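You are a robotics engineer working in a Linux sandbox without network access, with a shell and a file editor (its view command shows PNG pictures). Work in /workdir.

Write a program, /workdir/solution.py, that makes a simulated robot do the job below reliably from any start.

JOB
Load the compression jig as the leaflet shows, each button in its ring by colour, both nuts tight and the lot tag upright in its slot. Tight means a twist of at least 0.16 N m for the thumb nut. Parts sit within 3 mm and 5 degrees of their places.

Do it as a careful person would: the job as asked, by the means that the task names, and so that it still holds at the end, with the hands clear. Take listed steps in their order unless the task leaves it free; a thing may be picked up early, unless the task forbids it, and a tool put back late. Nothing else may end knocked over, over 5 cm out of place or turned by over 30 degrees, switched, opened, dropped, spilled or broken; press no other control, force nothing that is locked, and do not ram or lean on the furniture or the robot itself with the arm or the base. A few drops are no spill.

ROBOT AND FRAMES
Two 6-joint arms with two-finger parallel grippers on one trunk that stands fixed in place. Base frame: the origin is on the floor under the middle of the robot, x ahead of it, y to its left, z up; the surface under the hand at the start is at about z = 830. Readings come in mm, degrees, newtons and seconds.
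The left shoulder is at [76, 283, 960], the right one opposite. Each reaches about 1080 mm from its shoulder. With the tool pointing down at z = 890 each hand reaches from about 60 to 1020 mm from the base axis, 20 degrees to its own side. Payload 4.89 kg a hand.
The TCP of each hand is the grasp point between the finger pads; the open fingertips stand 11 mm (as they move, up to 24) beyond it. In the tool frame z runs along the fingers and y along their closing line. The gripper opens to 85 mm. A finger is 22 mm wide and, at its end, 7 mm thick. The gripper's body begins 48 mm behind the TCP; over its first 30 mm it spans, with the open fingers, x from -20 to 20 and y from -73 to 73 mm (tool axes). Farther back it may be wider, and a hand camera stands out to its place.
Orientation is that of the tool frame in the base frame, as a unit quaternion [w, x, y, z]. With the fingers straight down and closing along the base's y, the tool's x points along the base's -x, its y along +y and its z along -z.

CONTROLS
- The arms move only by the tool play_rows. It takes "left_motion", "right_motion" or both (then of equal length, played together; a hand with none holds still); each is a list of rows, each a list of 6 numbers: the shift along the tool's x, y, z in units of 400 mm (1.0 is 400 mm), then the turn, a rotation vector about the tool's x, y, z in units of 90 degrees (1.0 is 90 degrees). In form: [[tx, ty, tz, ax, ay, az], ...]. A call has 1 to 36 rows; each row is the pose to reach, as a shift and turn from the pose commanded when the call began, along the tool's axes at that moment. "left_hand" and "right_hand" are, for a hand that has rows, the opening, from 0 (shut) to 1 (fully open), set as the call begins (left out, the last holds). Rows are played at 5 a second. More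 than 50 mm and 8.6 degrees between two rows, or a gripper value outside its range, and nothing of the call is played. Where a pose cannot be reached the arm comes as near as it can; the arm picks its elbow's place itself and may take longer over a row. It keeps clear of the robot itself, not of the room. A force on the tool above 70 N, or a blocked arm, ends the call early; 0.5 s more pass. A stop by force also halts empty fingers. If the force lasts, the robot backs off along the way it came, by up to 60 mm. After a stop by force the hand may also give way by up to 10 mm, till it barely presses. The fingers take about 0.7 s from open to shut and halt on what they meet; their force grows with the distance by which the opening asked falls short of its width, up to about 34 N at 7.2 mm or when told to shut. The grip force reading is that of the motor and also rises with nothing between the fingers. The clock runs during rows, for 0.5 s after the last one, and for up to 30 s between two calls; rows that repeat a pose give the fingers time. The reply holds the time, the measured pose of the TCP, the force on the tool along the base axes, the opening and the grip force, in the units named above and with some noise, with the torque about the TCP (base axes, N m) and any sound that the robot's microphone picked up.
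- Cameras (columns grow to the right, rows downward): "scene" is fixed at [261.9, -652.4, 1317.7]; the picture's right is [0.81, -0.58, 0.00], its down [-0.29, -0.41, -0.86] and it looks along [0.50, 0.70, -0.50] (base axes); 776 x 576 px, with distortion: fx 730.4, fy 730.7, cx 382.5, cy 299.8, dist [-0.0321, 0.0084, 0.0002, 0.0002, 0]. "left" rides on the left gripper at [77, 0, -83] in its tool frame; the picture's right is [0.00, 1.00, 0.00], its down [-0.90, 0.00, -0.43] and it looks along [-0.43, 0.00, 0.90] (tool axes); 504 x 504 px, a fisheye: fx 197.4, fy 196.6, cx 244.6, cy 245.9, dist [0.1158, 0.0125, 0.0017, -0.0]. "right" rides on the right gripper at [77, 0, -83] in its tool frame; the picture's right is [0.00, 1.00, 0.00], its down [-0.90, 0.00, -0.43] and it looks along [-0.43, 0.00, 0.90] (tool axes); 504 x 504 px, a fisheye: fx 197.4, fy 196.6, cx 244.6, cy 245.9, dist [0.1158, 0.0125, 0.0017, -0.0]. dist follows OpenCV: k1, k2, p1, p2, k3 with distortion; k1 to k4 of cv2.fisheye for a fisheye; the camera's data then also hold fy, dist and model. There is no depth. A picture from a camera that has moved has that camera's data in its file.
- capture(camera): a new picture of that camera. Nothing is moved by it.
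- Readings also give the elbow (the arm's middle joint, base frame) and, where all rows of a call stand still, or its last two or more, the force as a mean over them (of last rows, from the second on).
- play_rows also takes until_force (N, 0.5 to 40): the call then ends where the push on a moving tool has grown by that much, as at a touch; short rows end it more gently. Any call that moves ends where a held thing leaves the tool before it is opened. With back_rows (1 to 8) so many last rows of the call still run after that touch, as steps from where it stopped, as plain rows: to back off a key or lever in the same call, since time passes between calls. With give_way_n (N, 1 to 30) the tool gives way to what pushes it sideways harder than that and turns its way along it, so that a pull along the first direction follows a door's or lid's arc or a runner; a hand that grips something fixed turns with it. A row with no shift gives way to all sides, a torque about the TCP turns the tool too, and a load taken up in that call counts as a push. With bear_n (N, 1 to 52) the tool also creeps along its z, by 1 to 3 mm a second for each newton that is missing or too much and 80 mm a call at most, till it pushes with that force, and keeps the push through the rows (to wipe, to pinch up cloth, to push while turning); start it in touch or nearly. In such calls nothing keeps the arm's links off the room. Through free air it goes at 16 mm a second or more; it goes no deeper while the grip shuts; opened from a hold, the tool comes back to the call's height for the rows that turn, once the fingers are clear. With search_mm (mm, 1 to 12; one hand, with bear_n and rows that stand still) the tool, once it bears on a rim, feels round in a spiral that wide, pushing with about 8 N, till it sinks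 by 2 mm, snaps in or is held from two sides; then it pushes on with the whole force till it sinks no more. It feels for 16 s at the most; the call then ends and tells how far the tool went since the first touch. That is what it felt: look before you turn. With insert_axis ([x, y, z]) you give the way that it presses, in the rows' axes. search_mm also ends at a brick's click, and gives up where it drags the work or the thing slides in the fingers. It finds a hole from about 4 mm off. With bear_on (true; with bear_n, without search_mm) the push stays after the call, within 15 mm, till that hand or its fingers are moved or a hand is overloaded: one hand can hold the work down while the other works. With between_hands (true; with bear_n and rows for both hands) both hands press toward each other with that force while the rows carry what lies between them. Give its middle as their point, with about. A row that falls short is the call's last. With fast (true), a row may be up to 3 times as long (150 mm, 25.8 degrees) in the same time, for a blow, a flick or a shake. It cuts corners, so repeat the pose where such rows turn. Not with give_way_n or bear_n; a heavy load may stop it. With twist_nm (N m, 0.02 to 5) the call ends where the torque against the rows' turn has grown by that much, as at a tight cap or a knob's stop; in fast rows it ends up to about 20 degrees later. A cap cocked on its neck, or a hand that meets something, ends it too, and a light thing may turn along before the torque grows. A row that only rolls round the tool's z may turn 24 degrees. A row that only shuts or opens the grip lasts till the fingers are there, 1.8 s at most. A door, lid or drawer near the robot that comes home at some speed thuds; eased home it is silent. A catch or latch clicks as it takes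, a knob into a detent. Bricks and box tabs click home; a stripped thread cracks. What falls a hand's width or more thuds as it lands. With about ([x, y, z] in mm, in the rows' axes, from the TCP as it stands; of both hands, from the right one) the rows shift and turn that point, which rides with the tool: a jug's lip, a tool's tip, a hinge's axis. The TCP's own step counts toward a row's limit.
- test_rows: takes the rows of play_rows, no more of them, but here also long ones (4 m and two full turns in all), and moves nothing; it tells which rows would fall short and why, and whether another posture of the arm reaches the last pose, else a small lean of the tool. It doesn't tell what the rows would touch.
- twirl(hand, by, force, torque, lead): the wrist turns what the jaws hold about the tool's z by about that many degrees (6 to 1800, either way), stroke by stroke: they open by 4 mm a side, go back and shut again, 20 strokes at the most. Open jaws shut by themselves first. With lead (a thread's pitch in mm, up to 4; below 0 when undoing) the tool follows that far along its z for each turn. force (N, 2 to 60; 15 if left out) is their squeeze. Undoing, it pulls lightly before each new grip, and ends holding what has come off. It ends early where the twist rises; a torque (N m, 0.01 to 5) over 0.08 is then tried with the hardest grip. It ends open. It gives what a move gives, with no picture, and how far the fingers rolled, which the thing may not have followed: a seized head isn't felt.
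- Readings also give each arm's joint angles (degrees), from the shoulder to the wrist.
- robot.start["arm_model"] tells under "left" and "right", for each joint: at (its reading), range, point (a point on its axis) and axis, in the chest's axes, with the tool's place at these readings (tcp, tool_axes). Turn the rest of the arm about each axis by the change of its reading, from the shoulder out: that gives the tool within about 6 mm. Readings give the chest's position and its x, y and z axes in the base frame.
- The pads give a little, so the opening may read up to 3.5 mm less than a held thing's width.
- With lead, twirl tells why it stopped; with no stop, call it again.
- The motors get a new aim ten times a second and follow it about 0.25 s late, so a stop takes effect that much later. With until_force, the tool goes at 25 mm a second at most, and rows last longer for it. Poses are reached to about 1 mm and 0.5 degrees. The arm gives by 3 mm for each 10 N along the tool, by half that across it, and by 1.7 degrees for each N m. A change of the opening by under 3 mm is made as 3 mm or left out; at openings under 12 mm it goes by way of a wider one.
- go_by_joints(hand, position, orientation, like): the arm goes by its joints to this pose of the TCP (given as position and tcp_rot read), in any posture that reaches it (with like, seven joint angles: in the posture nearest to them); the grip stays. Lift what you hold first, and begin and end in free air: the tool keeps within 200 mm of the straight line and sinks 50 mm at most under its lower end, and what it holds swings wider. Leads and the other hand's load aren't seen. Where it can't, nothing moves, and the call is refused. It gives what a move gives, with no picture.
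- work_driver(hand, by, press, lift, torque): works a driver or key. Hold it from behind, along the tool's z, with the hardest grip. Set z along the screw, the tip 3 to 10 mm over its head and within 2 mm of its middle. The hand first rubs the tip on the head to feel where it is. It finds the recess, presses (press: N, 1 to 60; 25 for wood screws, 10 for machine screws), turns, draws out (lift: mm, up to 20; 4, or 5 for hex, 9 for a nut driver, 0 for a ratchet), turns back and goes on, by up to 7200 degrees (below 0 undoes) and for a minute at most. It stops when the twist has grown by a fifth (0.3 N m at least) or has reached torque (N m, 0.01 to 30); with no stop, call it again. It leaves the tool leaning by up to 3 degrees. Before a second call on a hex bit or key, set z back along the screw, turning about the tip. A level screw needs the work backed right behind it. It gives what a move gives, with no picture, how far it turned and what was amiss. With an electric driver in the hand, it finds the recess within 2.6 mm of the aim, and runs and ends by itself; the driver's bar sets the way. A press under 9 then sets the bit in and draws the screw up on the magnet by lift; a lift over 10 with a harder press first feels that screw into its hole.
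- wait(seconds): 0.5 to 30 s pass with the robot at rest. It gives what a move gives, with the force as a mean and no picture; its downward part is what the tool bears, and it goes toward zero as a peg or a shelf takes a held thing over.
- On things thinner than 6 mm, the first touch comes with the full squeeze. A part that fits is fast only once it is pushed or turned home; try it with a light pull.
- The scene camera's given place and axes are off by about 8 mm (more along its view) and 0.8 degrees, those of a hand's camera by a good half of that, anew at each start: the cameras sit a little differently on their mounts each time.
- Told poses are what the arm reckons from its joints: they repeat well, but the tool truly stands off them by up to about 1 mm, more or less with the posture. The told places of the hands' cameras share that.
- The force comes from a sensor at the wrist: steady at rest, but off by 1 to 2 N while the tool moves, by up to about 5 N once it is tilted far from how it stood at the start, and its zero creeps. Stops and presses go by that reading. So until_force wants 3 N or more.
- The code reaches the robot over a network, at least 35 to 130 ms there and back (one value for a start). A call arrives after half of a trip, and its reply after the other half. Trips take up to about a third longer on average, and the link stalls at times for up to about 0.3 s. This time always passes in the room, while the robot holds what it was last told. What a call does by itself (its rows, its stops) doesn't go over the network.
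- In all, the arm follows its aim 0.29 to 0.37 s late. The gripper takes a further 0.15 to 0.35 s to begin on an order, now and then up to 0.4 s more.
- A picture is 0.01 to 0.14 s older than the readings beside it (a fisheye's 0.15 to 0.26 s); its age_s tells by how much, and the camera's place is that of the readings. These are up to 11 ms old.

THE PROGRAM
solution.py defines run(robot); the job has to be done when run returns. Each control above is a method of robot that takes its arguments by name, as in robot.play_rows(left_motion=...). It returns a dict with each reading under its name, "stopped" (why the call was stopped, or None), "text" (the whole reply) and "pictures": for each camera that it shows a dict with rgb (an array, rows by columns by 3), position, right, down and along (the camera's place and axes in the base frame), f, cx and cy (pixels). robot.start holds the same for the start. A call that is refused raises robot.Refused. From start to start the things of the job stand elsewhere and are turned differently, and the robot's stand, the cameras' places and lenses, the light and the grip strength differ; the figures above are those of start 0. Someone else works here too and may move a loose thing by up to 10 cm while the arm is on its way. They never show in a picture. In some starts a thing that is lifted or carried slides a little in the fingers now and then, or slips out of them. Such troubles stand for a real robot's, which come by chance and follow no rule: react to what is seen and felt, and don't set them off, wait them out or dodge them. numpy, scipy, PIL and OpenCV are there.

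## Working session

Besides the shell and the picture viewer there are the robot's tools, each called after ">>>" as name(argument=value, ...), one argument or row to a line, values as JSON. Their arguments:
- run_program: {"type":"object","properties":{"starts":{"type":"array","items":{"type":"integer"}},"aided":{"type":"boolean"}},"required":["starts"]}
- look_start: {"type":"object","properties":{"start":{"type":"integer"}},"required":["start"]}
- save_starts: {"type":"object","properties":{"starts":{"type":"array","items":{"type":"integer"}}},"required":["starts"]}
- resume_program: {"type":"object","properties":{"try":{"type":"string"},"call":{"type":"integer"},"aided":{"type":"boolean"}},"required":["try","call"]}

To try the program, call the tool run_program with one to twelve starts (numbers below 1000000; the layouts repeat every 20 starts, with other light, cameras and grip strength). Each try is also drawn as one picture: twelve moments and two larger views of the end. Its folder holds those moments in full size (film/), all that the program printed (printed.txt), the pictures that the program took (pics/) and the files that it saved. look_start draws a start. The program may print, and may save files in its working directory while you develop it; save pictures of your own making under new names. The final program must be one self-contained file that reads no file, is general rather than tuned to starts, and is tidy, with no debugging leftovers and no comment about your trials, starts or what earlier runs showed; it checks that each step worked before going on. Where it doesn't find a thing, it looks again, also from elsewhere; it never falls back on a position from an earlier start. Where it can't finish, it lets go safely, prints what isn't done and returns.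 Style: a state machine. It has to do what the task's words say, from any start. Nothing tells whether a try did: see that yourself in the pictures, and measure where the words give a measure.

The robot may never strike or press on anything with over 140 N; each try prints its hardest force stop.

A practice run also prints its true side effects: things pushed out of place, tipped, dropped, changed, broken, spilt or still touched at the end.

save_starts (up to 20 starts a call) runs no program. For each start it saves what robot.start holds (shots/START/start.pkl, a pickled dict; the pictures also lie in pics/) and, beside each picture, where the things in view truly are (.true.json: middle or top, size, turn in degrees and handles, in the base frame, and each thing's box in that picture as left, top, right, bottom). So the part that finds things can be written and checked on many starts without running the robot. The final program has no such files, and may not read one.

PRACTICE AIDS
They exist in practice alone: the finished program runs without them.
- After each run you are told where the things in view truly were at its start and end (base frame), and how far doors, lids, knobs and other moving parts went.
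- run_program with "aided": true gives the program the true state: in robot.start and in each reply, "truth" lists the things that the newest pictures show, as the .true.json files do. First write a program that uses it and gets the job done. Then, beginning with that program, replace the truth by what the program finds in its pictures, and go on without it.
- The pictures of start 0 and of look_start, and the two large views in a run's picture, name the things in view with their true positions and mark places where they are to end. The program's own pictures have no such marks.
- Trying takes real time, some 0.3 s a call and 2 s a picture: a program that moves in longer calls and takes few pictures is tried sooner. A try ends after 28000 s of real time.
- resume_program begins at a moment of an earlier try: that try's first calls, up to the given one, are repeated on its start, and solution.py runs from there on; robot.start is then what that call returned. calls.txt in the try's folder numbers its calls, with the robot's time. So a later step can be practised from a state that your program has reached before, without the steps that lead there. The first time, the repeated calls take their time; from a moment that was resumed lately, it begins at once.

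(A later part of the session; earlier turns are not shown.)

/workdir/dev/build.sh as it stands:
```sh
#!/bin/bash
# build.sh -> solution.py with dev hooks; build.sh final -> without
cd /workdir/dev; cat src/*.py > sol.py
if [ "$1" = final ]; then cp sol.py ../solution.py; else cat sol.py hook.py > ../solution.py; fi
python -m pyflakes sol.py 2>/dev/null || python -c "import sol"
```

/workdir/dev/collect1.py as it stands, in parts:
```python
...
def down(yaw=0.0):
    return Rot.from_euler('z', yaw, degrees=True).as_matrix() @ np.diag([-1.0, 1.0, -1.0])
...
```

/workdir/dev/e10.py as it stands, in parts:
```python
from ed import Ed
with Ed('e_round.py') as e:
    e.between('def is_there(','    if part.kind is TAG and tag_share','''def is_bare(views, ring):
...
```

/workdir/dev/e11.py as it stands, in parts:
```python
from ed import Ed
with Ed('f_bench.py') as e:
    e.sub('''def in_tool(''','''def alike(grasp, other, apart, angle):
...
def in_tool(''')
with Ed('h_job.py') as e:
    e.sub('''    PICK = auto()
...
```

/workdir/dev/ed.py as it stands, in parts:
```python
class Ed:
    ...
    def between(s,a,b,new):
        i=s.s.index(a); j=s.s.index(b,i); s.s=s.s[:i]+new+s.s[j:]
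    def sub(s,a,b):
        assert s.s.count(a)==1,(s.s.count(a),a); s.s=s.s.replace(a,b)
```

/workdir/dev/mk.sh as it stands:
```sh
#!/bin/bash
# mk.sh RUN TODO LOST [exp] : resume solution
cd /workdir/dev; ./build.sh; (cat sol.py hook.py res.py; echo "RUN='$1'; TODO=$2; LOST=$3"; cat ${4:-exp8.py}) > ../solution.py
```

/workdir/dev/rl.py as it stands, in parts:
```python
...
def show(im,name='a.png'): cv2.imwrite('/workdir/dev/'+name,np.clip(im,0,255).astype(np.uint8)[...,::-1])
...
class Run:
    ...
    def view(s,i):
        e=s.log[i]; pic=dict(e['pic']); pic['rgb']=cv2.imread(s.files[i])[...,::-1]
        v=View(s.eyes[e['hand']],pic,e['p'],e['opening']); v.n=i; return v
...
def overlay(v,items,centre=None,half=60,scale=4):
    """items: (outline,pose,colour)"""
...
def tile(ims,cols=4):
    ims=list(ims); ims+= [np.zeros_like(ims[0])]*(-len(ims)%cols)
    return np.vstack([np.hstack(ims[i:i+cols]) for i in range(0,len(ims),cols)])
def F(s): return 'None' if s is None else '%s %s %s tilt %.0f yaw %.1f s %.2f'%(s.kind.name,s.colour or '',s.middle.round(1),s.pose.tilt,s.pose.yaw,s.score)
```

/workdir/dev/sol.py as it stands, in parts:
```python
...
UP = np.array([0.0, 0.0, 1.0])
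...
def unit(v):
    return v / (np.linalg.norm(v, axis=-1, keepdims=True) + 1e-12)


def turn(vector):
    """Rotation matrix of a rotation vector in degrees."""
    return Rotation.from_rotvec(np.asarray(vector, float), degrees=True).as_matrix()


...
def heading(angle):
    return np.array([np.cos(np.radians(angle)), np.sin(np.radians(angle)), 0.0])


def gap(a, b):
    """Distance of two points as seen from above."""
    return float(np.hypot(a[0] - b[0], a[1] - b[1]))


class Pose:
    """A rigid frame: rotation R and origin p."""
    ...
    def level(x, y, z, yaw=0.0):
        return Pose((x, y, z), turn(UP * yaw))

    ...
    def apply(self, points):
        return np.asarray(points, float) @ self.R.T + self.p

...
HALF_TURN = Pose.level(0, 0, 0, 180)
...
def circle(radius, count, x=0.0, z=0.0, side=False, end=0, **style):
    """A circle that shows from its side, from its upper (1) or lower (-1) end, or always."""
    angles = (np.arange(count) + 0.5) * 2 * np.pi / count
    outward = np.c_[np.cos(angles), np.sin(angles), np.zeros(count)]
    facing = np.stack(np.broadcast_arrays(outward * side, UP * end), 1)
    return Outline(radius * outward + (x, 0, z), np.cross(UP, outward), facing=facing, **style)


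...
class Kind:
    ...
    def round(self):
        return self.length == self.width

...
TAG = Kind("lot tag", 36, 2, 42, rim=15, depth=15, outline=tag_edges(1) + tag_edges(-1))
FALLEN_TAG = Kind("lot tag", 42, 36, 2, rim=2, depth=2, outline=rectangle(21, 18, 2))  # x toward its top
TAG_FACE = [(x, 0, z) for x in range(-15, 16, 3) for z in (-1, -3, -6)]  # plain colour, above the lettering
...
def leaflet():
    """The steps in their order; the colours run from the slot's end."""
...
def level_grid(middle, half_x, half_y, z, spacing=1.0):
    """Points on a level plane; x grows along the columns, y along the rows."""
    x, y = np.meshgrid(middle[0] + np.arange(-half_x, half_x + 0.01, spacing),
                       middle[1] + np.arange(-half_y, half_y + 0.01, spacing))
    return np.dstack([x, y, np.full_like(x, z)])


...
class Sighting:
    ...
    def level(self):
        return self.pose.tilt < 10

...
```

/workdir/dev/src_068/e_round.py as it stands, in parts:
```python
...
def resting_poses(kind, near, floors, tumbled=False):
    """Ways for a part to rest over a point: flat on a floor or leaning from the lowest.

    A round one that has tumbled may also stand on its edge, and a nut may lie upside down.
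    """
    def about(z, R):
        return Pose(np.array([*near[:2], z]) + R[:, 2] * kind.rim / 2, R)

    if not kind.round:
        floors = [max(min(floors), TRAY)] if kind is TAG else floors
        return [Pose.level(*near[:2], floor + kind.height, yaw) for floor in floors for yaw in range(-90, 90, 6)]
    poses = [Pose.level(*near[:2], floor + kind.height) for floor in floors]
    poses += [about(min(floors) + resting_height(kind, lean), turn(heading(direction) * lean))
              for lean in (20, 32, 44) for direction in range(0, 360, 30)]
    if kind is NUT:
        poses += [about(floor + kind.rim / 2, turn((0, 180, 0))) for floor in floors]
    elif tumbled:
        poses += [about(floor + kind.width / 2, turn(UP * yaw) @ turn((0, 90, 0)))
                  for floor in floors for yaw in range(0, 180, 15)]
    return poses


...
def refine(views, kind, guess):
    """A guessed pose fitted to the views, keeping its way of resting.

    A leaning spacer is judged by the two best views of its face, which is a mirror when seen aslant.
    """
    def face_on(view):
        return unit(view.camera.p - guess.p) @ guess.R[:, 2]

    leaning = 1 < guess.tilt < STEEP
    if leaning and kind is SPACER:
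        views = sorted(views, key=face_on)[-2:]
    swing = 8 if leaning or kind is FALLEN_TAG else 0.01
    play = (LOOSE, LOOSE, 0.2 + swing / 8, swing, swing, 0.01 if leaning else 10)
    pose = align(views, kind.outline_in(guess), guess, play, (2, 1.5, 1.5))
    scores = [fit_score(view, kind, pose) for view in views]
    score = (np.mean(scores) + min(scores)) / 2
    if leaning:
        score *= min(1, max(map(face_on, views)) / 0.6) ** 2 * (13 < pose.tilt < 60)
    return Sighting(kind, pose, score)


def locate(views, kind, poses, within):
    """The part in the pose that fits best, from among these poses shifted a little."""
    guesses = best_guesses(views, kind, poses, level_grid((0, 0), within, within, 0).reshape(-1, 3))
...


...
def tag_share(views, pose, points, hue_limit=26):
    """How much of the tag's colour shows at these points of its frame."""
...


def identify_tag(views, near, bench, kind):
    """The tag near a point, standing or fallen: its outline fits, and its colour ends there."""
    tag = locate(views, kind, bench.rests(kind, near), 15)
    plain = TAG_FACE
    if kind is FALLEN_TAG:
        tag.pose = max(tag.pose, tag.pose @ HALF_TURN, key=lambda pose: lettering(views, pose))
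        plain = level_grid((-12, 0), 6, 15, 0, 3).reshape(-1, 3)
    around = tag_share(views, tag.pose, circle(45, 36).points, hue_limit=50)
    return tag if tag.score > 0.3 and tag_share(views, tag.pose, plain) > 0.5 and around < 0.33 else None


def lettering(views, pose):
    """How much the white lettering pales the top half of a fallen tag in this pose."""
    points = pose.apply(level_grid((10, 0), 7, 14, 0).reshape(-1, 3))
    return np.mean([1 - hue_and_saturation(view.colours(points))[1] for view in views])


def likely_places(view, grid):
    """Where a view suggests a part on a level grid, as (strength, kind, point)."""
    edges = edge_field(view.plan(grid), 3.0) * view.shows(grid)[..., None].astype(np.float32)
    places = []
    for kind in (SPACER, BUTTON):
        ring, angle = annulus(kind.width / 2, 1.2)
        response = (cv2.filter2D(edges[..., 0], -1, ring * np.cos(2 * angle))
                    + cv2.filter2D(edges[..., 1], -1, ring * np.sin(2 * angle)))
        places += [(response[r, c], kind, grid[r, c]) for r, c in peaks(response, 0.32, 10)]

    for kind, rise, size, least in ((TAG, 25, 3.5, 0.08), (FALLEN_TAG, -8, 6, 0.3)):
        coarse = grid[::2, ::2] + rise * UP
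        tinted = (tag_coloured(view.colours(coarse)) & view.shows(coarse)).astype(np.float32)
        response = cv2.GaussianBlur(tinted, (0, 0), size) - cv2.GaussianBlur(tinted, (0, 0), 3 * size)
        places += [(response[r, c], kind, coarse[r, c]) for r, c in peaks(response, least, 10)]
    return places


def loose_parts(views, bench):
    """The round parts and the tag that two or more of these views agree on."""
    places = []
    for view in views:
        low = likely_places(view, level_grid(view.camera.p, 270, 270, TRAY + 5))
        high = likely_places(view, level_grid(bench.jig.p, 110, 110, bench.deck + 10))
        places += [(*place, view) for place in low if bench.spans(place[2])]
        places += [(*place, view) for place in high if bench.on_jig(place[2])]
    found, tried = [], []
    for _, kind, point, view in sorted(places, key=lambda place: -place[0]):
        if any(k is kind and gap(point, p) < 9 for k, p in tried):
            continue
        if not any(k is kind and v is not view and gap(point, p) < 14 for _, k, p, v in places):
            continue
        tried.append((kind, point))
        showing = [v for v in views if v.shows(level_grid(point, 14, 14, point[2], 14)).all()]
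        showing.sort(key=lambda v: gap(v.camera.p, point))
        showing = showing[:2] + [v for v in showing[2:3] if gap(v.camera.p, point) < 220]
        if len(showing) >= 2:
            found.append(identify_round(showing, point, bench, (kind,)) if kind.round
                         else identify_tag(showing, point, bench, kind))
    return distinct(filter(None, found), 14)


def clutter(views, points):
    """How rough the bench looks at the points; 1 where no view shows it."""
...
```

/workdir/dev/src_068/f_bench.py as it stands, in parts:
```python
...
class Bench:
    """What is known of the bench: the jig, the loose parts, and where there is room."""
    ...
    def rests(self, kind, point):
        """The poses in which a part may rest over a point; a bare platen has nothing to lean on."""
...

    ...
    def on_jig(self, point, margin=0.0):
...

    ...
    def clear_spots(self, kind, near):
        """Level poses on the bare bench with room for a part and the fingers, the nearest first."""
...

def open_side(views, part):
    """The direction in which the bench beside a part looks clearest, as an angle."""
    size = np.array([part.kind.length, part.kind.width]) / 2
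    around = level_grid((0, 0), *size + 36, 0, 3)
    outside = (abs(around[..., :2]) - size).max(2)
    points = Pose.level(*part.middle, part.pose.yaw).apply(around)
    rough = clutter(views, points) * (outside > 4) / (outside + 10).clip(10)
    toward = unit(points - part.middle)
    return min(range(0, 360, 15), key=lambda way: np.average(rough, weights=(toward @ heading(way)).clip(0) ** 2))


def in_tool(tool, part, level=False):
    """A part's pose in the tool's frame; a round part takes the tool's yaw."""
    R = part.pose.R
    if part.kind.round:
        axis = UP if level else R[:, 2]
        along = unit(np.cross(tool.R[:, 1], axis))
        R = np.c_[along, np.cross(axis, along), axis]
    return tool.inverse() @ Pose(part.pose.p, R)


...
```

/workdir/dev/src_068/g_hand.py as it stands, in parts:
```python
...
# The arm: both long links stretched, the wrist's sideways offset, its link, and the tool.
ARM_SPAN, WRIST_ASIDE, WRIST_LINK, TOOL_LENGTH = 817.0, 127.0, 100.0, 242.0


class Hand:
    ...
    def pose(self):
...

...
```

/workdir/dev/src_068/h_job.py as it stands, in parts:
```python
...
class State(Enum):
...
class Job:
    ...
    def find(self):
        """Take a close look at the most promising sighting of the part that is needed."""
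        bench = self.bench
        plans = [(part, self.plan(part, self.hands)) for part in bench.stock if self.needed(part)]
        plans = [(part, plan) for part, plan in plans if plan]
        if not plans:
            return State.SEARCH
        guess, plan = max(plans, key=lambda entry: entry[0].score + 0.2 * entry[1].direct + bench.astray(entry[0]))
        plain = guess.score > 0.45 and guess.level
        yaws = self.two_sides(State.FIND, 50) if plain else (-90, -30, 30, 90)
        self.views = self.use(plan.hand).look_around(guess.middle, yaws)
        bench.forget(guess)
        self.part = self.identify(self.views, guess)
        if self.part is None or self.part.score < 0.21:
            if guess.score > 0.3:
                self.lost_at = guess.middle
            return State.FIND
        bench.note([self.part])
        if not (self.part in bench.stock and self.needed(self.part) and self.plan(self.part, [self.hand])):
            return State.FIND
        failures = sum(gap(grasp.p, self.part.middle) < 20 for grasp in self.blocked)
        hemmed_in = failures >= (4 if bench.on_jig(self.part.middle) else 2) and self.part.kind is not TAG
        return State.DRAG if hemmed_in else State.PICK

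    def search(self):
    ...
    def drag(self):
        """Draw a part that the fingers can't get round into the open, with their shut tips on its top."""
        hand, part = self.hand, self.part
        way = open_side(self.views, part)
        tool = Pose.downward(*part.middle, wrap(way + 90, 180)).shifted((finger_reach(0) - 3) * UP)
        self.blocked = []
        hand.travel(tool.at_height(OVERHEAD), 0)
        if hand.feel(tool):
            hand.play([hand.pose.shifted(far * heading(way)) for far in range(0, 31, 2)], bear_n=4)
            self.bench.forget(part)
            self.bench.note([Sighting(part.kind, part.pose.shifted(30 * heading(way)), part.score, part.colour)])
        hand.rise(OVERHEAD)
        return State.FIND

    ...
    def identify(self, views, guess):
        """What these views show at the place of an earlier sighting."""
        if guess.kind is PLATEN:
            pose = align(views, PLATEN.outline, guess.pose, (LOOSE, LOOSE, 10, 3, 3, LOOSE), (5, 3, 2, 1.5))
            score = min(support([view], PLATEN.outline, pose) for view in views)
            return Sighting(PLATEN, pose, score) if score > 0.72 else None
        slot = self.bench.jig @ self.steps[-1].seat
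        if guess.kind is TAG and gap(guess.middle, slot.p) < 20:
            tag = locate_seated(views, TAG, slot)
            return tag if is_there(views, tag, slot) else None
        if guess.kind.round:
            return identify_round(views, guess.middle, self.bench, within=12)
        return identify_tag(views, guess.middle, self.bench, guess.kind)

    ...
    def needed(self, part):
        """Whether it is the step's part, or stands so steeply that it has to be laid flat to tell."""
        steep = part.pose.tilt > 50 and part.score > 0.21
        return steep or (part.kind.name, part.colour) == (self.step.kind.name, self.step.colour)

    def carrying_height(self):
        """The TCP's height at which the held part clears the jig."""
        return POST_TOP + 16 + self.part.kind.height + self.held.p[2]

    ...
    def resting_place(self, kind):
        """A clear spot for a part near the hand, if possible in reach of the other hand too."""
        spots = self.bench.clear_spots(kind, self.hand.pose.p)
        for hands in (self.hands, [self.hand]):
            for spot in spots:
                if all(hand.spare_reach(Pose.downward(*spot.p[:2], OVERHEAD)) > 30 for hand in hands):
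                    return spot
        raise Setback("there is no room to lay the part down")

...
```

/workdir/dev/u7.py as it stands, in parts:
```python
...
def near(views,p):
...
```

```bash
cd /workdir/dev; cat > y2.py <<'EOF'
from rl import *
ims=[]
for d in ('068_start200','068_start204'):
    r=Run(d)
    L=[(i,t) for i,e in enumerate(r.log) for t in e['truth'] or [] if 'tag' in t['name'] and e['step']==14]
    t=L[-1][1]; P=np.array(t['centre'],float); print(d,t)
    L=[i for i,u in L if u['centre']==t['centre'] and gap(r.log[i]['p'],P)<130]
    print([(i,r.log[i]['state'],r.log[i]['p'].round().tolist()) for i in L][:14])
    for i in (L[:6]+L[-2:]): ims.append(overlay(r.view(i),[],P,half=55,scale=3))
show(tile(ims,4))
EOF
python y2.py; for s in 200 204; do grep -A400 "lot tag.*view" ../runs/068_start$s/trace.txt | grep "^==\|identify\|stock lot\|^!!" | tail -42 | cut -c1-130; echo; done
```

```text
068_start200 {'name': 'lot tag', 'centre': [573.0, 208.0, 848.0], 'size': [36.0, 2.0, 42.0], 'yaw': 0.0, 'tilt': 90, 'foot_top_z': [830.0, 866.0]}
[(198, 'find', [571.0, 204.0, 966.0]), (199, 'find', [571.0, 204.0, 966.0]), (200, 'find', [571.0, 204.0, 966.0]), (201, 'find', [571.0, 204.0, 966.0]), (213, 'search', [501.0, 169.0, 1040.0]), (216, 'search', [690.0, 170.0, 1040.0]), (229, 'search', [500.0, 225.0, 1040.0]), (232, 'search', [689.0, 225.0, 1040.0]), (244, 'search', [500.0, 280.0, 1039.0]), (245, 'search', [501.0, 120.0, 1041.0])]
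068_start204 {'name': 'lot tag', 'centre': [670.0, -184.0, 856.0], 'size': [36.0, 2.0, 42.0], 'yaw': 83.0, 'tilt': 90, 'foot_top_z': [838.0, 874.0]}
[(162, 'search', [631.0, -151.0, 1010.0]), (163, 'search', [731.0, -150.0, 1010.0]), (164, 'search', [730.0, -141.0, 1010.0]), (165, 'search', [731.0, -130.0, 1010.0]), (166, 'search', [631.0, -130.0, 1010.0]), (167, 'find', [667.0, -185.0, 966.0]), (168, 'find', [667.0, -185.0, 966.0]), (169, 'find', [668.0, -185.0, 966.0]), (170, 'find', [666.0, -186.0, 966.0]), (171, 'search', [607.0, -194.0, 1010.0]), (172, 'search', [708.0, -195.0, 1011.0]), (173, 'search', [707.0, -185.0, 1010.0]), (174, 'search', [708.0, -175.0, 1010.0]), (175, 'search', [607.0, -174.0, 1010.0])]
== FIND [lot tag at -62 mm, 0 mm over the base] view 184 cpu 141
    identify_tag -> lot tag  [ 795.7 -214.   872.5] tilt 0 yaw -1.2 s 0.69
== PICK [lot tag at -62 mm, 0 mm over the base] view 186 cpu 141
== CARRY [lot tag at -62 mm, 0 mm over the base] view 186 cpu 141
!! SETBACK stopped in row 9 (right hand): the held thing left the tool; the commanded pose is now the measured one
== RECOVER [lot tag at -62 mm, 0 mm over the base] view 186 cpu 141
== SEARCH [lot tag at -62 mm, 0 mm over the base] view 186 cpu 141
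  stock lot tag  [952.6 -21.3 872.7] tilt 0 yaw 85.0 s 0.31
  stock lot tag  [818.5   1.9 838.2] tilt 1 yaw -101.2 s 0.70
== NEXT [lot tag at -62 mm, 0 mm over the base] view 191 cpu 153
== FIND [lot tag at -62 mm, 0 mm over the base] view 191 cpu 153
    identify_tag -> lot tag  [817.9   3.9 839.5] tilt 4 yaw -100.4 s 0.72
== PICK [lot tag at -62 mm, 0 mm over the base] view 193 cpu 153
== HAND_OVER [lot tag at -62 mm, 0 mm over the base] view 193 cpu 153
!! SETBACK stopped in row 12 (right hand): the held thing left the tool; the commanded pose is now the measured one
== RECOVER [lot tag at -62 mm, 0 mm over the base] view 193 cpu 153
== SEARCH [lot tag at -62 mm, 0 mm over the base] view 193 cpu 153
  stock lot tag  [952.6 -21.3 872.7] tilt 0 yaw 85.0 s 0.31
  stock lot tag  [571.1 204.2 872.5] tilt 0 yaw -90.1 s 0.40
== NEXT [lot tag at -62 mm, 0 mm over the base] view 198 cpu 159
== FIND [lot tag at -62 mm, 0 mm over the base] view 198 cpu 159
    identify_tag -> None
== FIND [lot tag at -62 mm, 0 mm over the base] view 202 cpu 159
    identify_tag -> None
== FIND [lot tag at -62 mm, 0 mm over the base] view 206 cpu 160
== SEARCH [lot tag at -62 mm, 0 mm over the base] view 206 cpu 160
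== NEXT [lot tag at -62 mm, 0 mm over the base] view 211 cpu 169
== FIND [lot tag at -62 mm, 0 mm over the base] view 211 cpu 169
== SEARCH [lot tag at -62 mm, 0 mm over the base] view 211 cpu 169
== NEXT [lot tag at -62 mm, 0 mm over the base] view 227 cpu 189
== FIND [lot tag at -62 mm, 0 mm over the base] view 227 cpu 189
== SEARCH [lot tag at -62 mm, 0 mm over the base] view 227 cpu 189
== NEXT [lot tag at -62 mm, 0 mm over the base] view 243 cpu 209
== FIND [lot tag at -62 mm, 0 mm over the base] view 243 cpu 209
== SEARCH [lot tag at -62 mm, 0 mm over the base] view 243 cpu 209
== NEXT [lot tag at -62 mm, 0 mm over the base] view 259 cpu 231
== FIND [lot tag at -62 mm, 0 mm over the base] view 259 cpu 231
== FINISH [lot tag at -62 mm, 0 mm over the base] view 259 cpu 231

== FIND [lot tag at -62 mm, 0 mm over the base] view 160 cpu 119
    identify_tag -> lot tag  [ 700.  -305.4  872.4] tilt 0 yaw 0.1 s 0.65
== PICK [lot tag at -62 mm, 0 mm over the base] view 162 cpu 119
== DROP [lot tag at -62 mm, 0 mm over the base] 0.20
== RECOVER [lot tag at -62 mm, 0 mm over the base] view 162 cpu 119
== SEARCH [lot tag at -62 mm, 0 mm over the base] view 162 cpu 119
  stock lot tag  [ 667.1 -184.9  872.4] tilt 0 yaw -4.5 s 0.36
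== NEXT [lot tag at -62 mm, 0 mm over the base] view 167 cpu 131
== FIND [lot tag at -62 mm, 0 mm over the base] view 167 cpu 131
    identify_tag -> None
== FIND [lot tag at -62 mm, 0 mm over the base] view 171 cpu 131
== SEARCH [lot tag at -62 mm, 0 mm over the base] view 171 cpu 131
== NEXT [lot tag at -62 mm, 0 mm over the base] view 176 cpu 142
== FIND [lot tag at -62 mm, 0 mm over the base] view 176 cpu 142
== SEARCH [lot tag at -62 mm, 0 mm over the base] view 176 cpu 142
  stock lot tag  [ 671.9 -183.2  872.3] tilt 0 yaw 0.5 s 0.36
== NEXT [lot tag at -62 mm, 0 mm over the base] view 192 cpu 166
== FIND [lot tag at -62 mm, 0 mm over the base] view 192 cpu 166
    identify_tag -> None
== FIND [lot tag at -62 mm, 0 mm over the base] view 196 cpu 167
== SEARCH [lot tag at -62 mm, 0 mm over the base] view 196 cpu 167
== NEXT [lot tag at -62 mm, 0 mm over the base] view 201 cpu 178
== FIND [lot tag at -62 mm, 0 mm over the base] view 201 cpu 178
== SEARCH [lot tag at -62 mm, 0 mm over the base] view 201 cpu 178
== NEXT [lot tag at -62 mm, 0 mm over the base] view 217 cpu 195
== FIND [lot tag at -62 mm, 0 mm over the base] view 217 cpu 195
== SEARCH [lot tag at -62 mm, 0 mm over the base] view 217 cpu 195
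  stock lot tag  [ 672.4 -183.2  872.3] tilt 0 yaw -13.3 s 0.31
== NEXT [lot tag at -62 mm, 0 mm over the base] view 233 cpu 220
== FIND [lot tag at -62 mm, 0 mm over the base] view 233 cpu 220
    identify_tag -> None
== FIND [lot tag at -62 mm, 0 mm over the base] view 237 cpu 221
== FINISH [lot tag at -62 mm, 0 mm over the base] view 237 cpu 221
```

View /workdir/dev/a.png

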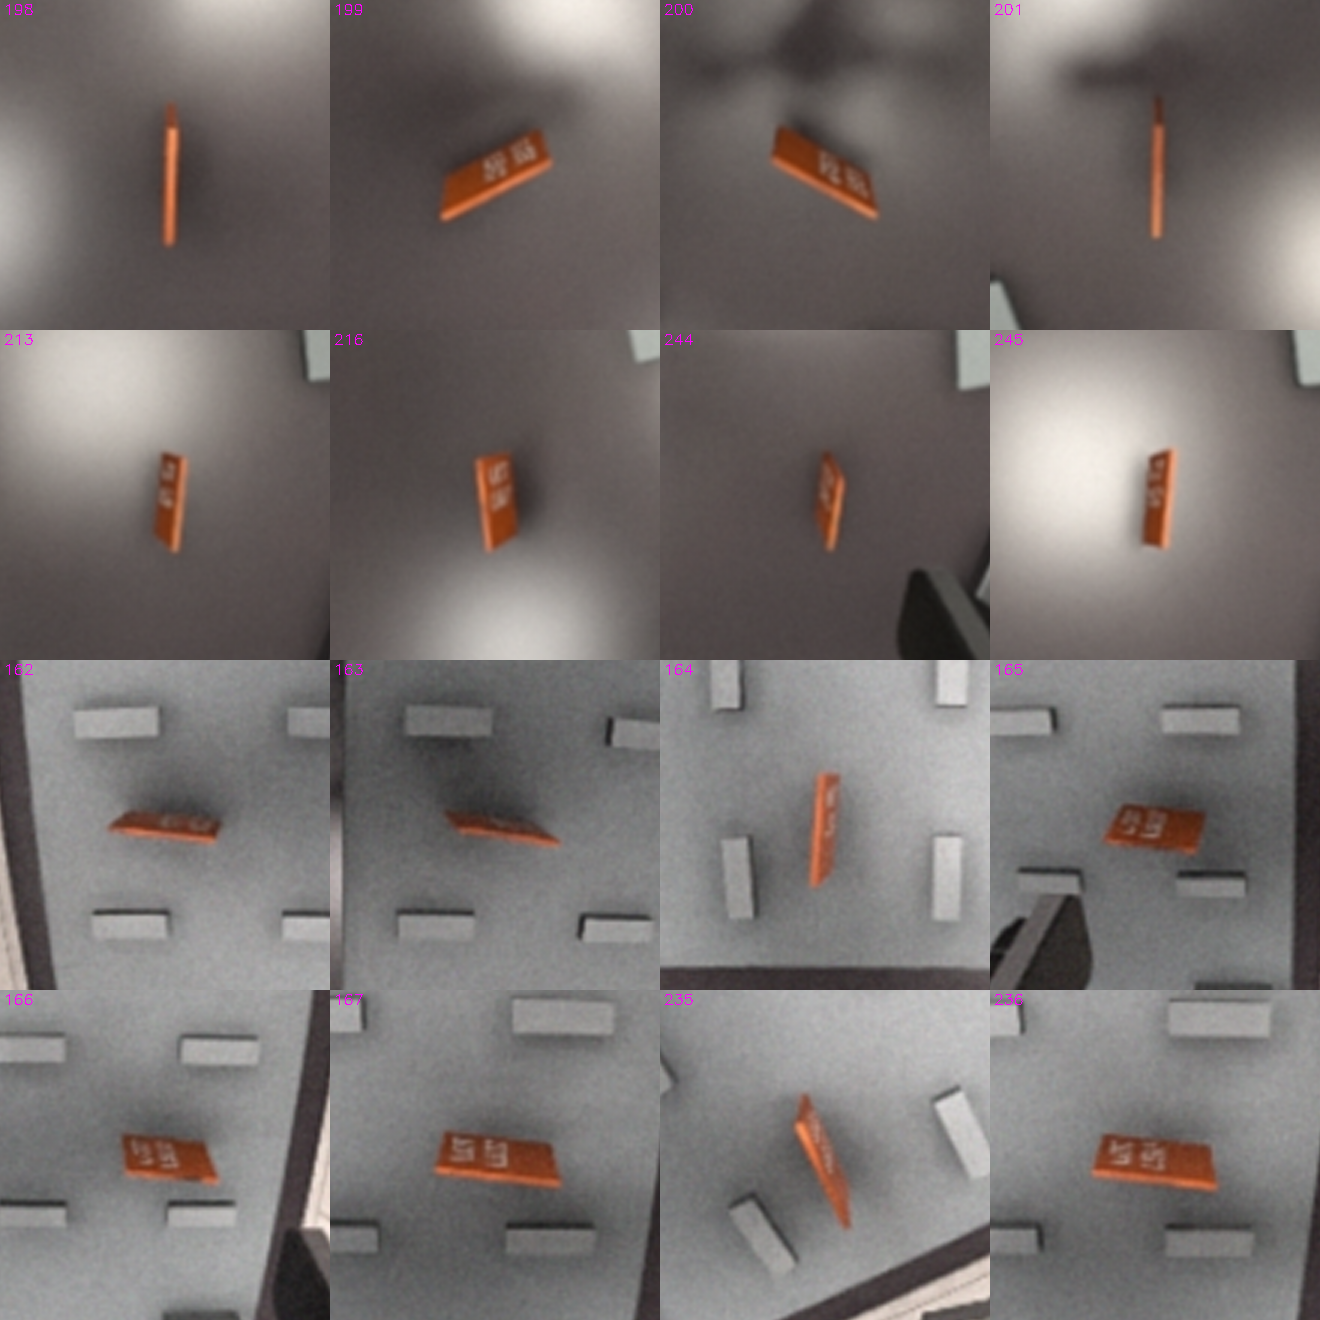

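```bash
cd /workdir/dev; cat > e12.py <<'EOF'
from ed import Ed
with Ed('e_round.py') as e:
    e.sub('''    A round one that has tumbled may also stand on its edge, and a nut may lie upside down.
''','''    One that has tumbled may also stand on its edge, and a nut may lie upside down.
''')
    e.sub('''        return [Pose.level(*near[:2], floor + kind.height, yaw) for floor in floors for yaw in range(-90, 90, 6)]
''','''        poses = [Pose.level(*near[:2], floor + kind.height, yaw) for floor in floors for yaw in range(-90, 90, 6)]
        if kind is FALLEN_TAG and tumbled:
            edges = ((heading(0), kind.width), (heading(90), kind.length))
            poses += [about(floor + size / 2 * np.sin(np.radians(lean)), turn(UP * yaw) @ turn(edge * lean))
                      for floor in floors for edge, size in edges for lean in (25, 50, 90) for yaw in range(0, 360, 10)]
        return poses
''')
    e.sub("0.01 if leaning else 10)","0.01 if leaning and kind.round else 10)")
    e.between('def identify_tag(','def lettering(','''def identify_tag(views, near, bench):
    """The tag near a point, upright or fallen: its outline fits, and its colour ends there."""
    tag, plain = locate(views, TAG, bench.rests(TAG, near), 15), TAG_FACE
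    if bench.tumbled and tag.score < 0.55:
        fallen = locate(views, FALLEN_TAG, bench.rests(FALLEN_TAG, near), 15)
        fallen.pose = max(fallen.pose, fallen.pose @ HALF_TURN, key=lambda pose: lettering(views, pose))
        if fallen.score > tag.score + 0.05:
            tag, plain = fallen, level_grid((-12, 0), 6, 15, 0, 3).reshape(-1, 3)
    around = tag_share(views, Pose(tag.pose.p), circle(45, 36).points, hue_limit=50)
    return tag if tag.score > 0.3 and tag_share(views, tag.pose, plain) > 0.5 and around < 0.33 else None


''')
    e.sub('''    for kind, rise, size, least in ((TAG, 25, 3.5, 0.08), (FALLEN_TAG, -8, 6, 0.3)):''','''    for rise, size, least in ((25, 3.5, 0.08), (-8, 6, 0.3)):  # the tag standing, and lying''')
    e.sub("places += [(response[r, c], kind, coarse[r, c])","places += [(response[r, c], TAG, coarse[r, c])")
    e.sub("else identify_tag(showing, point, bench, kind))","else identify_tag(showing, point, bench))")
with Ed('f_bench.py') as e:
    e.between('def open_side(','def in_tool(','''def open_side(views, part):
    """The direction in which the bench beside a part looks clearest; for a tag that isn't flat, across its face."""
    size = np.array([part.kind.length, part.kind.width]) / 2
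    around = level_grid((0, 0), *size + 36, 0, 3)
    outside = (abs(around[..., :2]) - size).max(2)
    points = Pose.level(*part.middle, part.pose.yaw).apply(around)
    rough = clutter(views, points) * (outside > 4) / (outside + 10).clip(10)
    toward = unit(points - part.middle)
    ways = range(0, 360, 15)
    if part.kind is FALLEN_TAG and not part.level:
        ways = sorted(ways, key=lambda way: abs(heading(way) @ part.pose.R[:, 2]))[-6:]
    return min(ways, key=lambda way: np.average(rough, weights=(toward @ heading(way)).clip(0) ** 2))


''')
with Ed('h_job.py') as e:
    e.sub("identify_tag(views, guess.middle, self.bench, guess.kind)","identify_tag(views, guess.middle, self.bench)")
    e.sub('''        failures = sum(gap(grasp.p, self.part.middle) < 20 for grasp in self.blocked)
        hemmed_in = failures >= (4 if bench.on_jig(self.part.middle) else 2) and self.part.kind is not TAG
        return State.DRAG if hemmed_in else State.PICK
''','''        return State.DRAG if self.awkward(self.part) else State.PICK
''')
    e.sub('''        steep = part.pose.tilt > 50 and''','''        steep = part.kind.round and part.pose.tilt > 50 and''')
    e.sub('''    def carrying_height(''','''    def awkward(self, part):
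        """Whether the fingers have failed to get round a part, or it is a fallen tag that doesn't lie flat."""
        failures = sum(gap(grasp.p, part.middle) < 20 for grasp in self.blocked)
        hemmed_in = part.kind is not TAG and failures >= (4 if self.bench.on_jig(part.middle) else 2)
        return hemmed_in or part.kind is FALLEN_TAG and not part.level

    def carrying_height(''')
    e.sub('''        """Draw a part that the fingers can't get round into the open, with their shut tips on its top."""''','''        """Draw an awkward part into the open, with the shut fingertips on its top."""''')
    e.sub('''        spots = self.bench.clear_spots(kind, self.hand.pose.p)
''','''        spots = [spot for spot in self.bench.clear_spots(kind, self.hand.pose.p)
                 if gap(spot.p, self.hand.shoulder) > ELBOW_ROOM]
''')
with Ed('g_hand.py') as e:
    e.sub('''817.0, 127.0, 100.0, 242.0
''','''817.0, 127.0, 100.0, 242.0
ELBOW_ROOM = 430.0  # nearer to the shoulder than this, the arm can't fold enough for a leaning tool
''')
EOF
python e12.py; ./build.sh; cat > y3.py <<'EOF'
"""tag identification in all search / find groups of the tag's step"""
from rl import *
import multiprocessing as mp
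cv2.setNumThreads(1)
def one(d):
    r=Run(d); S=leaflet(); out=[]; G=[]
    for i,e in enumerate(r.log):
        if e['state']!='find' or e['step']!=14: continue
        if G and G[-1][-1]==i-1 and gap(r.log[i-1]['p'],e['p'])<5: G[-1].append(i)
        else: G.append([i])
    if not r.jig: return out
    b=Bench(); b.jig=r.jig; b.tumbled=True; b.done=S[:14]
    for g in G[:5]:
        T=[t for i in g for t in r.log[i]['truth'] or [] if 'tag' in t['name'] and gap(t['centre'],r.log[i]['p'])<40]
        V=[r.view(i) for i in g]; P=r.log[g[0]]['p']; t=time.process_time()
        a=locate(V,TAG,b.rests(TAG,P),15); f=locate(V,FALLEN_TAG,b.rests(FALLEN_TAG,P),15); t=time.process_time()-t
        out.append('%s v%d n%d %.0fs truth %s | up %.2f fallen %.2f t%.0f | %s'%(d[-7:],g[0],len(g),t,T and (T[0]['centre'],T[0]['tilt'],T[0]['yaw']),a.score,f.score,f.pose.tilt,F(identify_tag(V,P,b))))
    return out
if __name__=='__main__':
    ds=[d for a in sys.argv[1:] for d in sorted(glob.glob('/workdir/runs/%s*'%a))]
    with mp.Pool(2) as P:
        for o in P.imap(one,ds): print('\n'.join(o))
EOF
time python y3.py 068 065 056 055
```

```text
tart200 v184 n2 1s truth ([795.0, -215.0, 859.0], 0, -2.0) | up 0.70 fallen 0.52 t89 | lot tag  [ 795.7 -214.1  872.5] tilt 0 yaw -1.3 s 0.70
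tart200 v191 n2 1s truth ([818.0, 3.0, 839.0], 90, -11.0) | up 0.26 fallen 0.72 t4 | lot tag  [817.7   3.9 839.4] tilt 4 yaw -100.7 s 0.72
tart200 v198 n4 2s truth ([573.0, 208.0, 848.0], 90, 0.0) | up 0.28 fallen 0.59 t89 | lot tag  [571.1 206.5 848.5] tilt 89 yaw 82.0 s 0.59
tart200 v202 n4 2s truth [] | up 0.32 fallen 0.24 t89 | None
tart201 v176 n2 1s truth ([750.0, -355.0, 859.0], 0, 0.0) | up 0.68 fallen 0.53 t89 | lot tag  [ 751.3 -354.7  872.2] tilt 0 yaw 0.2 s 0.68
tart201 v183 n2 1s truth ([752.0, -336.0, 859.0], 0, -5.0) | up 0.69 fallen 0.51 t88 | lot tag  [ 752.4 -336.   872.4] tilt 0 yaw -4.9 s 0.69
tart202 v179 n2 1s truth ([854.0, -197.0, 859.0], 0, -7.0) | up 0.45 fallen 0.23 t90 | lot tag  [ 852.  -196.9  872.7] tilt 0 yaw -6.9 s 0.45
tart202 v186 n2 1s truth ([867.0, -71.0, 839.0], 90, -8.0) | up 0.41 fallen 0.72 t4 | lot tag  [867.  -71.6 839.1] tilt 4 yaw 82.4 s 0.72
tart203 v184 n2 1s truth [] | up 0.25 fallen 0.18 t88 | None
tart203 v186 n2 1s truth ([811.0, -280.0, 859.0], 0, -2.0) | up 0.62 fallen 0.42 t89 | lot tag  [ 811.2 -279.6  872.3] tilt 0 yaw -2.8 s 0.62
tart203 v193 n10 4s truth ([792.0, -207.0, 846.0], 70, -2.0) | up 0.14 fallen 0.71 t19 | lot tag  [ 791.6 -207.2  845.8] tilt 19 yaw 87.7 s 0.71
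tart203 v203 n4 2s truth ([788.0, -214.0, 845.0], 75, -2.0) | up 0.12 fallen 0.52 t25 | lot tag  [ 787.2 -215.3  846.4] tilt 25 yaw 89.2 s 0.52
tart203 v207 n2 1s truth ([608.0, -79.0, 831.0], 90, 0.0) | up 0.12 fallen 0.66 t1 | lot tag  [607.6 -79.  831.4] tilt 1 yaw 89.9 s 0.66
tart204 v160 n2 1s truth ([700.0, -305.0, 859.0], 0, 0.0) | up 0.65 fallen 0.51 t89 | lot tag  [ 700.  -305.4  872.4] tilt 0 yaw 0.1 s 0.65
tart204 v167 n4 2s truth ([670.0, -184.0, 856.0], 90, 83.0) | up 0.16 fallen 0.49 t89 | lot tag  [ 669.7 -184.2  855.8] tilt 89 yaw -44.6 s 0.49
tart204 v192 n4 2s truth ([670.0, -184.0, 856.0], 90, 83.0) | up 0.17 fallen 0.41 t89 | lot tag  [ 669.6 -185.2  852.4] tilt 89 yaw -9.8 s 0.41
tart204 v233 n4 2s truth ([670.0, -184.0, 856.0], 90, 83.0) | up 0.18 fallen 0.48 t88 | lot tag  [ 669.2 -185.9  855.8] tilt 88 yaw 158.6 s 0.48


tart136 v157 n2 1s truth ([762.0, -240.0, 859.0], 0, 1.0) | up 0.59 fallen 0.50 t89 | lot tag  [ 761.8 -240.1  872.6] tilt 0 yaw 1.2 s 0.59
tart136 v163 n4 1s truth ([634.0, 164.0, 874.0], 22, 89.0) | up 0.37 fallen 0.29 t88 | lot tag  [635.7 169.3 882.6] tilt 0 yaw -81.3 s 0.37
tart137 v186 n2 1s truth ([616.0, -325.0, 859.0], 0, -24.0) | up 0.64 fallen 0.36 t90 | lot tag  [ 616.5 -324.6  872.5] tilt 0 yaw -23.4 s 0.64
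tart138 v141 n2 1s truth ([700.0, -355.0, 859.0], 0, 0.0) | up 0.74 fallen 0.52 t88 | lot tag  [ 700.1 -354.8  872.5] tilt 0 yaw 0.7 s 0.74
tart138 v146 n4 1s truth ([735.0, -32.0, 875.0], 52, -63.0) | up 0.18 fallen 0.17 t89 | None
tart138 v154 n4 1s truth ([739.0, -39.0, 875.0], 24, -64.0) | up 0.28 fallen 0.19 t89 | None
start91 v88 n2 1s truth ([668.0, -319.0, 859.0], 0, 2.0) | up 0.67 fallen 0.50 t89 | lot tag  [ 668.2 -318.6  872.8] tilt 0 yaw 2.8 s 0.67
start92 v107 n2 1s truth ([750.0, -355.0, 859.0], 0, 0.0) | up 0.70 fallen 0.54 t89 | lot tag  [ 750.5 -354.6  872.5] tilt 0 yaw 0.4 s 0.70
start93 v113 n2 1s truth ([700.0, -405.0, 859.0], 0, 0.0) | up 0.69 fallen 0.53 t89 | lot tag  [ 700.5 -404.7  872.6] tilt 0 yaw 0.0 s 0.69
start94 v120 n2 1s truth ([860.0, -362.0, 859.0], 0, 1.0) | up 0.66 fallen 0.52 t89 | lot tag  [ 859.6 -362.3  872.5] tilt 0 yaw 1.6 s 0.66
start95 v92 n2 1s truth ([720.0, -420.0, 859.0], 0, -4.0) | up 0.68 fallen 0.56 t89 | lot tag  [ 720.4 -420.1  872.7] tilt 0 yaw -4.2 s 0.68
start96 v96 n2 1s truth ([762.0, -240.0, 859.0], 0, 1.0) | up 0.67 fallen 0.51 t88 | lot tag  [ 762.1 -239.7  872.6] tilt 0 yaw 1.0 s 0.67
start97 v107 n2 1s truth ([616.0, -325.0, 859.0], 0, -24.0) | up 0.61 fallen 0.45 t88 | lot tag  [ 616.6 -324.7  872.6] tilt 0 yaw -23.9 s 0.61
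start98 v92 n2 1s truth ([700.0, -355.0, 859.0], 0, 0.0) | up 0.63 fallen 0.47 t88 | lot tag  [ 700.5 -354.7  872.8] tilt 0 yaw 0.8 s 0.63
start63 v100 n2 1s truth ([811.0, -280.0, 859.0], 0, -2.0) | up 0.65 fallen 0.50 t88 | lot tag  [ 811.6 -280.6  872.7] tilt 0 yaw -2.2 s 0.65
start64 v145 n2 1s truth ([700.0, -305.0, 859.0], 0, 0.0) | up 0.67 fallen 0.49 t89 | lot tag  [ 700.2 -305.2  872.6] tilt 0 yaw 0.3 s 0.67

start82 v118 n2 1s truth ([854.0, -197.0, 859.0], 0, -7.0) | up 0.70 fallen 0.31 t89 | lot tag  [ 854.1 -197.2  872.4] tilt 0 yaw -6.1 s 0.70
start87 v206 n2 1s truth ([877.0, -290.0, 859.0], 0, -1.0) | up 0.69 fallen 0.50 t88 | lot tag  [ 877.3 -289.8  872.4] tilt 0 yaw -0.4 s 0.69
start90 v110 n2 1s truth ([813.0, -246.0, 859.0], 0, -2.0) | up 0.74 fallen 0.52 t88 | lot tag  [ 813.3 -245.8  872.4] tilt 0 yaw -1.9 s 0.74
real	0m34.063s
user	1m6.659s
sys	0m0.290s
```

```bash
cd /workdir; for s in 200 204; do grep -B3 "== SEARCH \[lot tag" runs/068_start$s/trace.txt | head -9 | cut -c1-120; echo; done; dev/mk.sh 068_start200 "[14]" "(580,150,900)"
```

```text
== RECOVER [lot tag at -62 mm, 0 mm over the base] view 186 cpu 141
   639 play_ r [811.4  29.7 968.9] w 0.0 F [ 0.3 -1.4 -0.3]   
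   640 play_ r [811.4  29.7 968.9] w 12.8 F [ 0.5 -0.9 -0.3]   
== SEARCH [lot tag at -62 mm, 0 mm over the base] view 186 cpu 141
--
== RECOVER [lot tag at -62 mm, 0 mm over the base] view 193 cpu 153
   667 play_ r [ 601.4  -30.2 1039.2] w 0.0 F [1.6 1.7 0.7]   
   668 play_ r [ 601.4  -30.1 1039.2] w 47.6 F [1.4 1.9 0.8]   
== SEARCH [lot tag at -62 mm, 0 mm over the base] view 193 cpu 153

== RECOVER [lot tag at -62 mm, 0 mm over the base] view 162 cpu 119
   564 play_ r [ 690.7 -140.6  968.2] w 0.0 F [ 0.7  0.1 -0.9]   
   565 play_ r [ 690.7 -140.7  968.2] w 12.8 F [ 0.6  0.2 -0.8]   
== SEARCH [lot tag at -62 mm, 0 mm over the base] view 162 cpu 119
--
   582 play_ r [ 666.5 -185.5  965.9] w 84.8 F [ 0.6  0.4 -0.5]   
    identify_tag -> None
== FIND [lot tag at -62 mm, 0 mm over the base] view 171 cpu 131
== SEARCH [lot tag at -62 mm, 0 mm over the base] view 171 cpu 131
```

>>> resume_program(
  try="068_start200",
  call=668,
  aided=true,
)

```text
start 200: the program ran to its end; ended at 2273 s after 201 calls; force stops 0; side effects: none; picture: runs/069_start200/film.png
truly, at the start (base frame, mm): compression jig middle [764.0, 113.0, 865.0], turned 171.0 degrees; steel spacer middle [878.0, 507.0, 835.0], turned 15.0 degrees; steel spacer middle [579.0, 216.0, 835.0], turned 25.0 degrees; test button middle [792.0, 414.0, 844.0], turned -121.0 degrees; test button middle [718.0, 396.0, 844.0], turned -78.0 degrees; test button middle [618.0, 437.0, 844.0], turned -105.0 degrees; platen middle [703.0, -87.0, 850.0], turned -92.0 degrees; steel spacer middle [626.0, 126.0, 835.0], turned -8.0 degrees; steel spacer middle [637.0, 181.0, 835.0], turned 152.0 degrees; test button middle [712.0, 276.0, 842.0], turned -163.0 degrees; test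 button middle [849.0, 331.0, 836.0], turned 19.0 degrees; test button middle [760.0, 471.0, 844.0], turned -78.0 degrees; platen middle [791.0, -89.0, 850.0], turned -92.0 degrees; lot tag middle [795.0, -215.0, 859.0], turned -2.0 degrees; thumb nut middle [541.0, -285.0, 838.0], turned -32.0 degrees; thumb nut middle [677.0, -308.0, 838.0], turned -74.0 degrees
truly, at the end (base frame, mm): compression jig middle [764.0, 113.0, 865.0], turned 171.0 degrees; steel spacer middle [699.0, 124.0, 873.0], turned 173.0 degrees; steel spacer middle [699.0, 123.0, 853.0], turned -24.0 degrees; test button middle [799.0, 108.0, 854.0], turned -60.0 degrees; test button middle [764.0, 114.0, 854.0], turned -88.0 degrees; test button middle [729.0, 118.0, 854.0], turned -45.0 degrees; platen middle [765.0, 113.0, 864.0], turned 171.0 degrees; test button middle [799.0, 108.0, 875.0], turned -133.0 degrees; test button middle [765.0, 114.0, 875.0], turned -12.0 degrees; test button middle [728.0, 118.0, 875.0], turned -87.0 degrees; platen middle [764.0, 113.0, 885.0], turned 171.0 degrees; lot tag middle [444.0, 354.0, 831.0], turned 180.0 degrees; thumb nut middle [829.0, 103.0, 898.0], turned -96.0 degrees; thumb nut middle [699.0, 123.0, 898.0], turned -26.0 degrees; parts board middle [711.0, 394.0, 834.0], turned -78.0 degrees
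lot tag at -62 mm, 0 mm over the base: stopped in row 2 (right hand): the held thing left the tool; the commanded pose is now the measured one
lot tag at -62 mm, 0 mm over the base: something is in the way of the fingers
lot tag at -62 mm, 0 mm over the base: something is in the way of the fingers
lot tag at -62 mm, 0 mm over the base: something is in the way of the fingers
lot tag at -62 mm, 0 mm over the base: something is in the way of the fingers
lot tag at -62 mm, 0 mm over the base: something is in the way of the fingers
lot tag at -62 mm, 0 mm over the base: something is in the way of the fingers
lot tag at -62 mm, 0 mm over the base: something is in the way of the fingers
lot tag at -62 mm, 0 mm over the base: something is in the way of the fingers
lot tag at -62 mm, 0 mm over the base: something is in the way of the fingers
lot tag at -62 mm, 0 mm over the base: something is in the way of the fingers
lot tag at -62 mm, 0 mm over the base: something is in the way of the fingers
lot tag at -62 mm, 0 mm over the base: giving up at PICK
Not done: lot tag at -62 mm, 0 mm over the base
```

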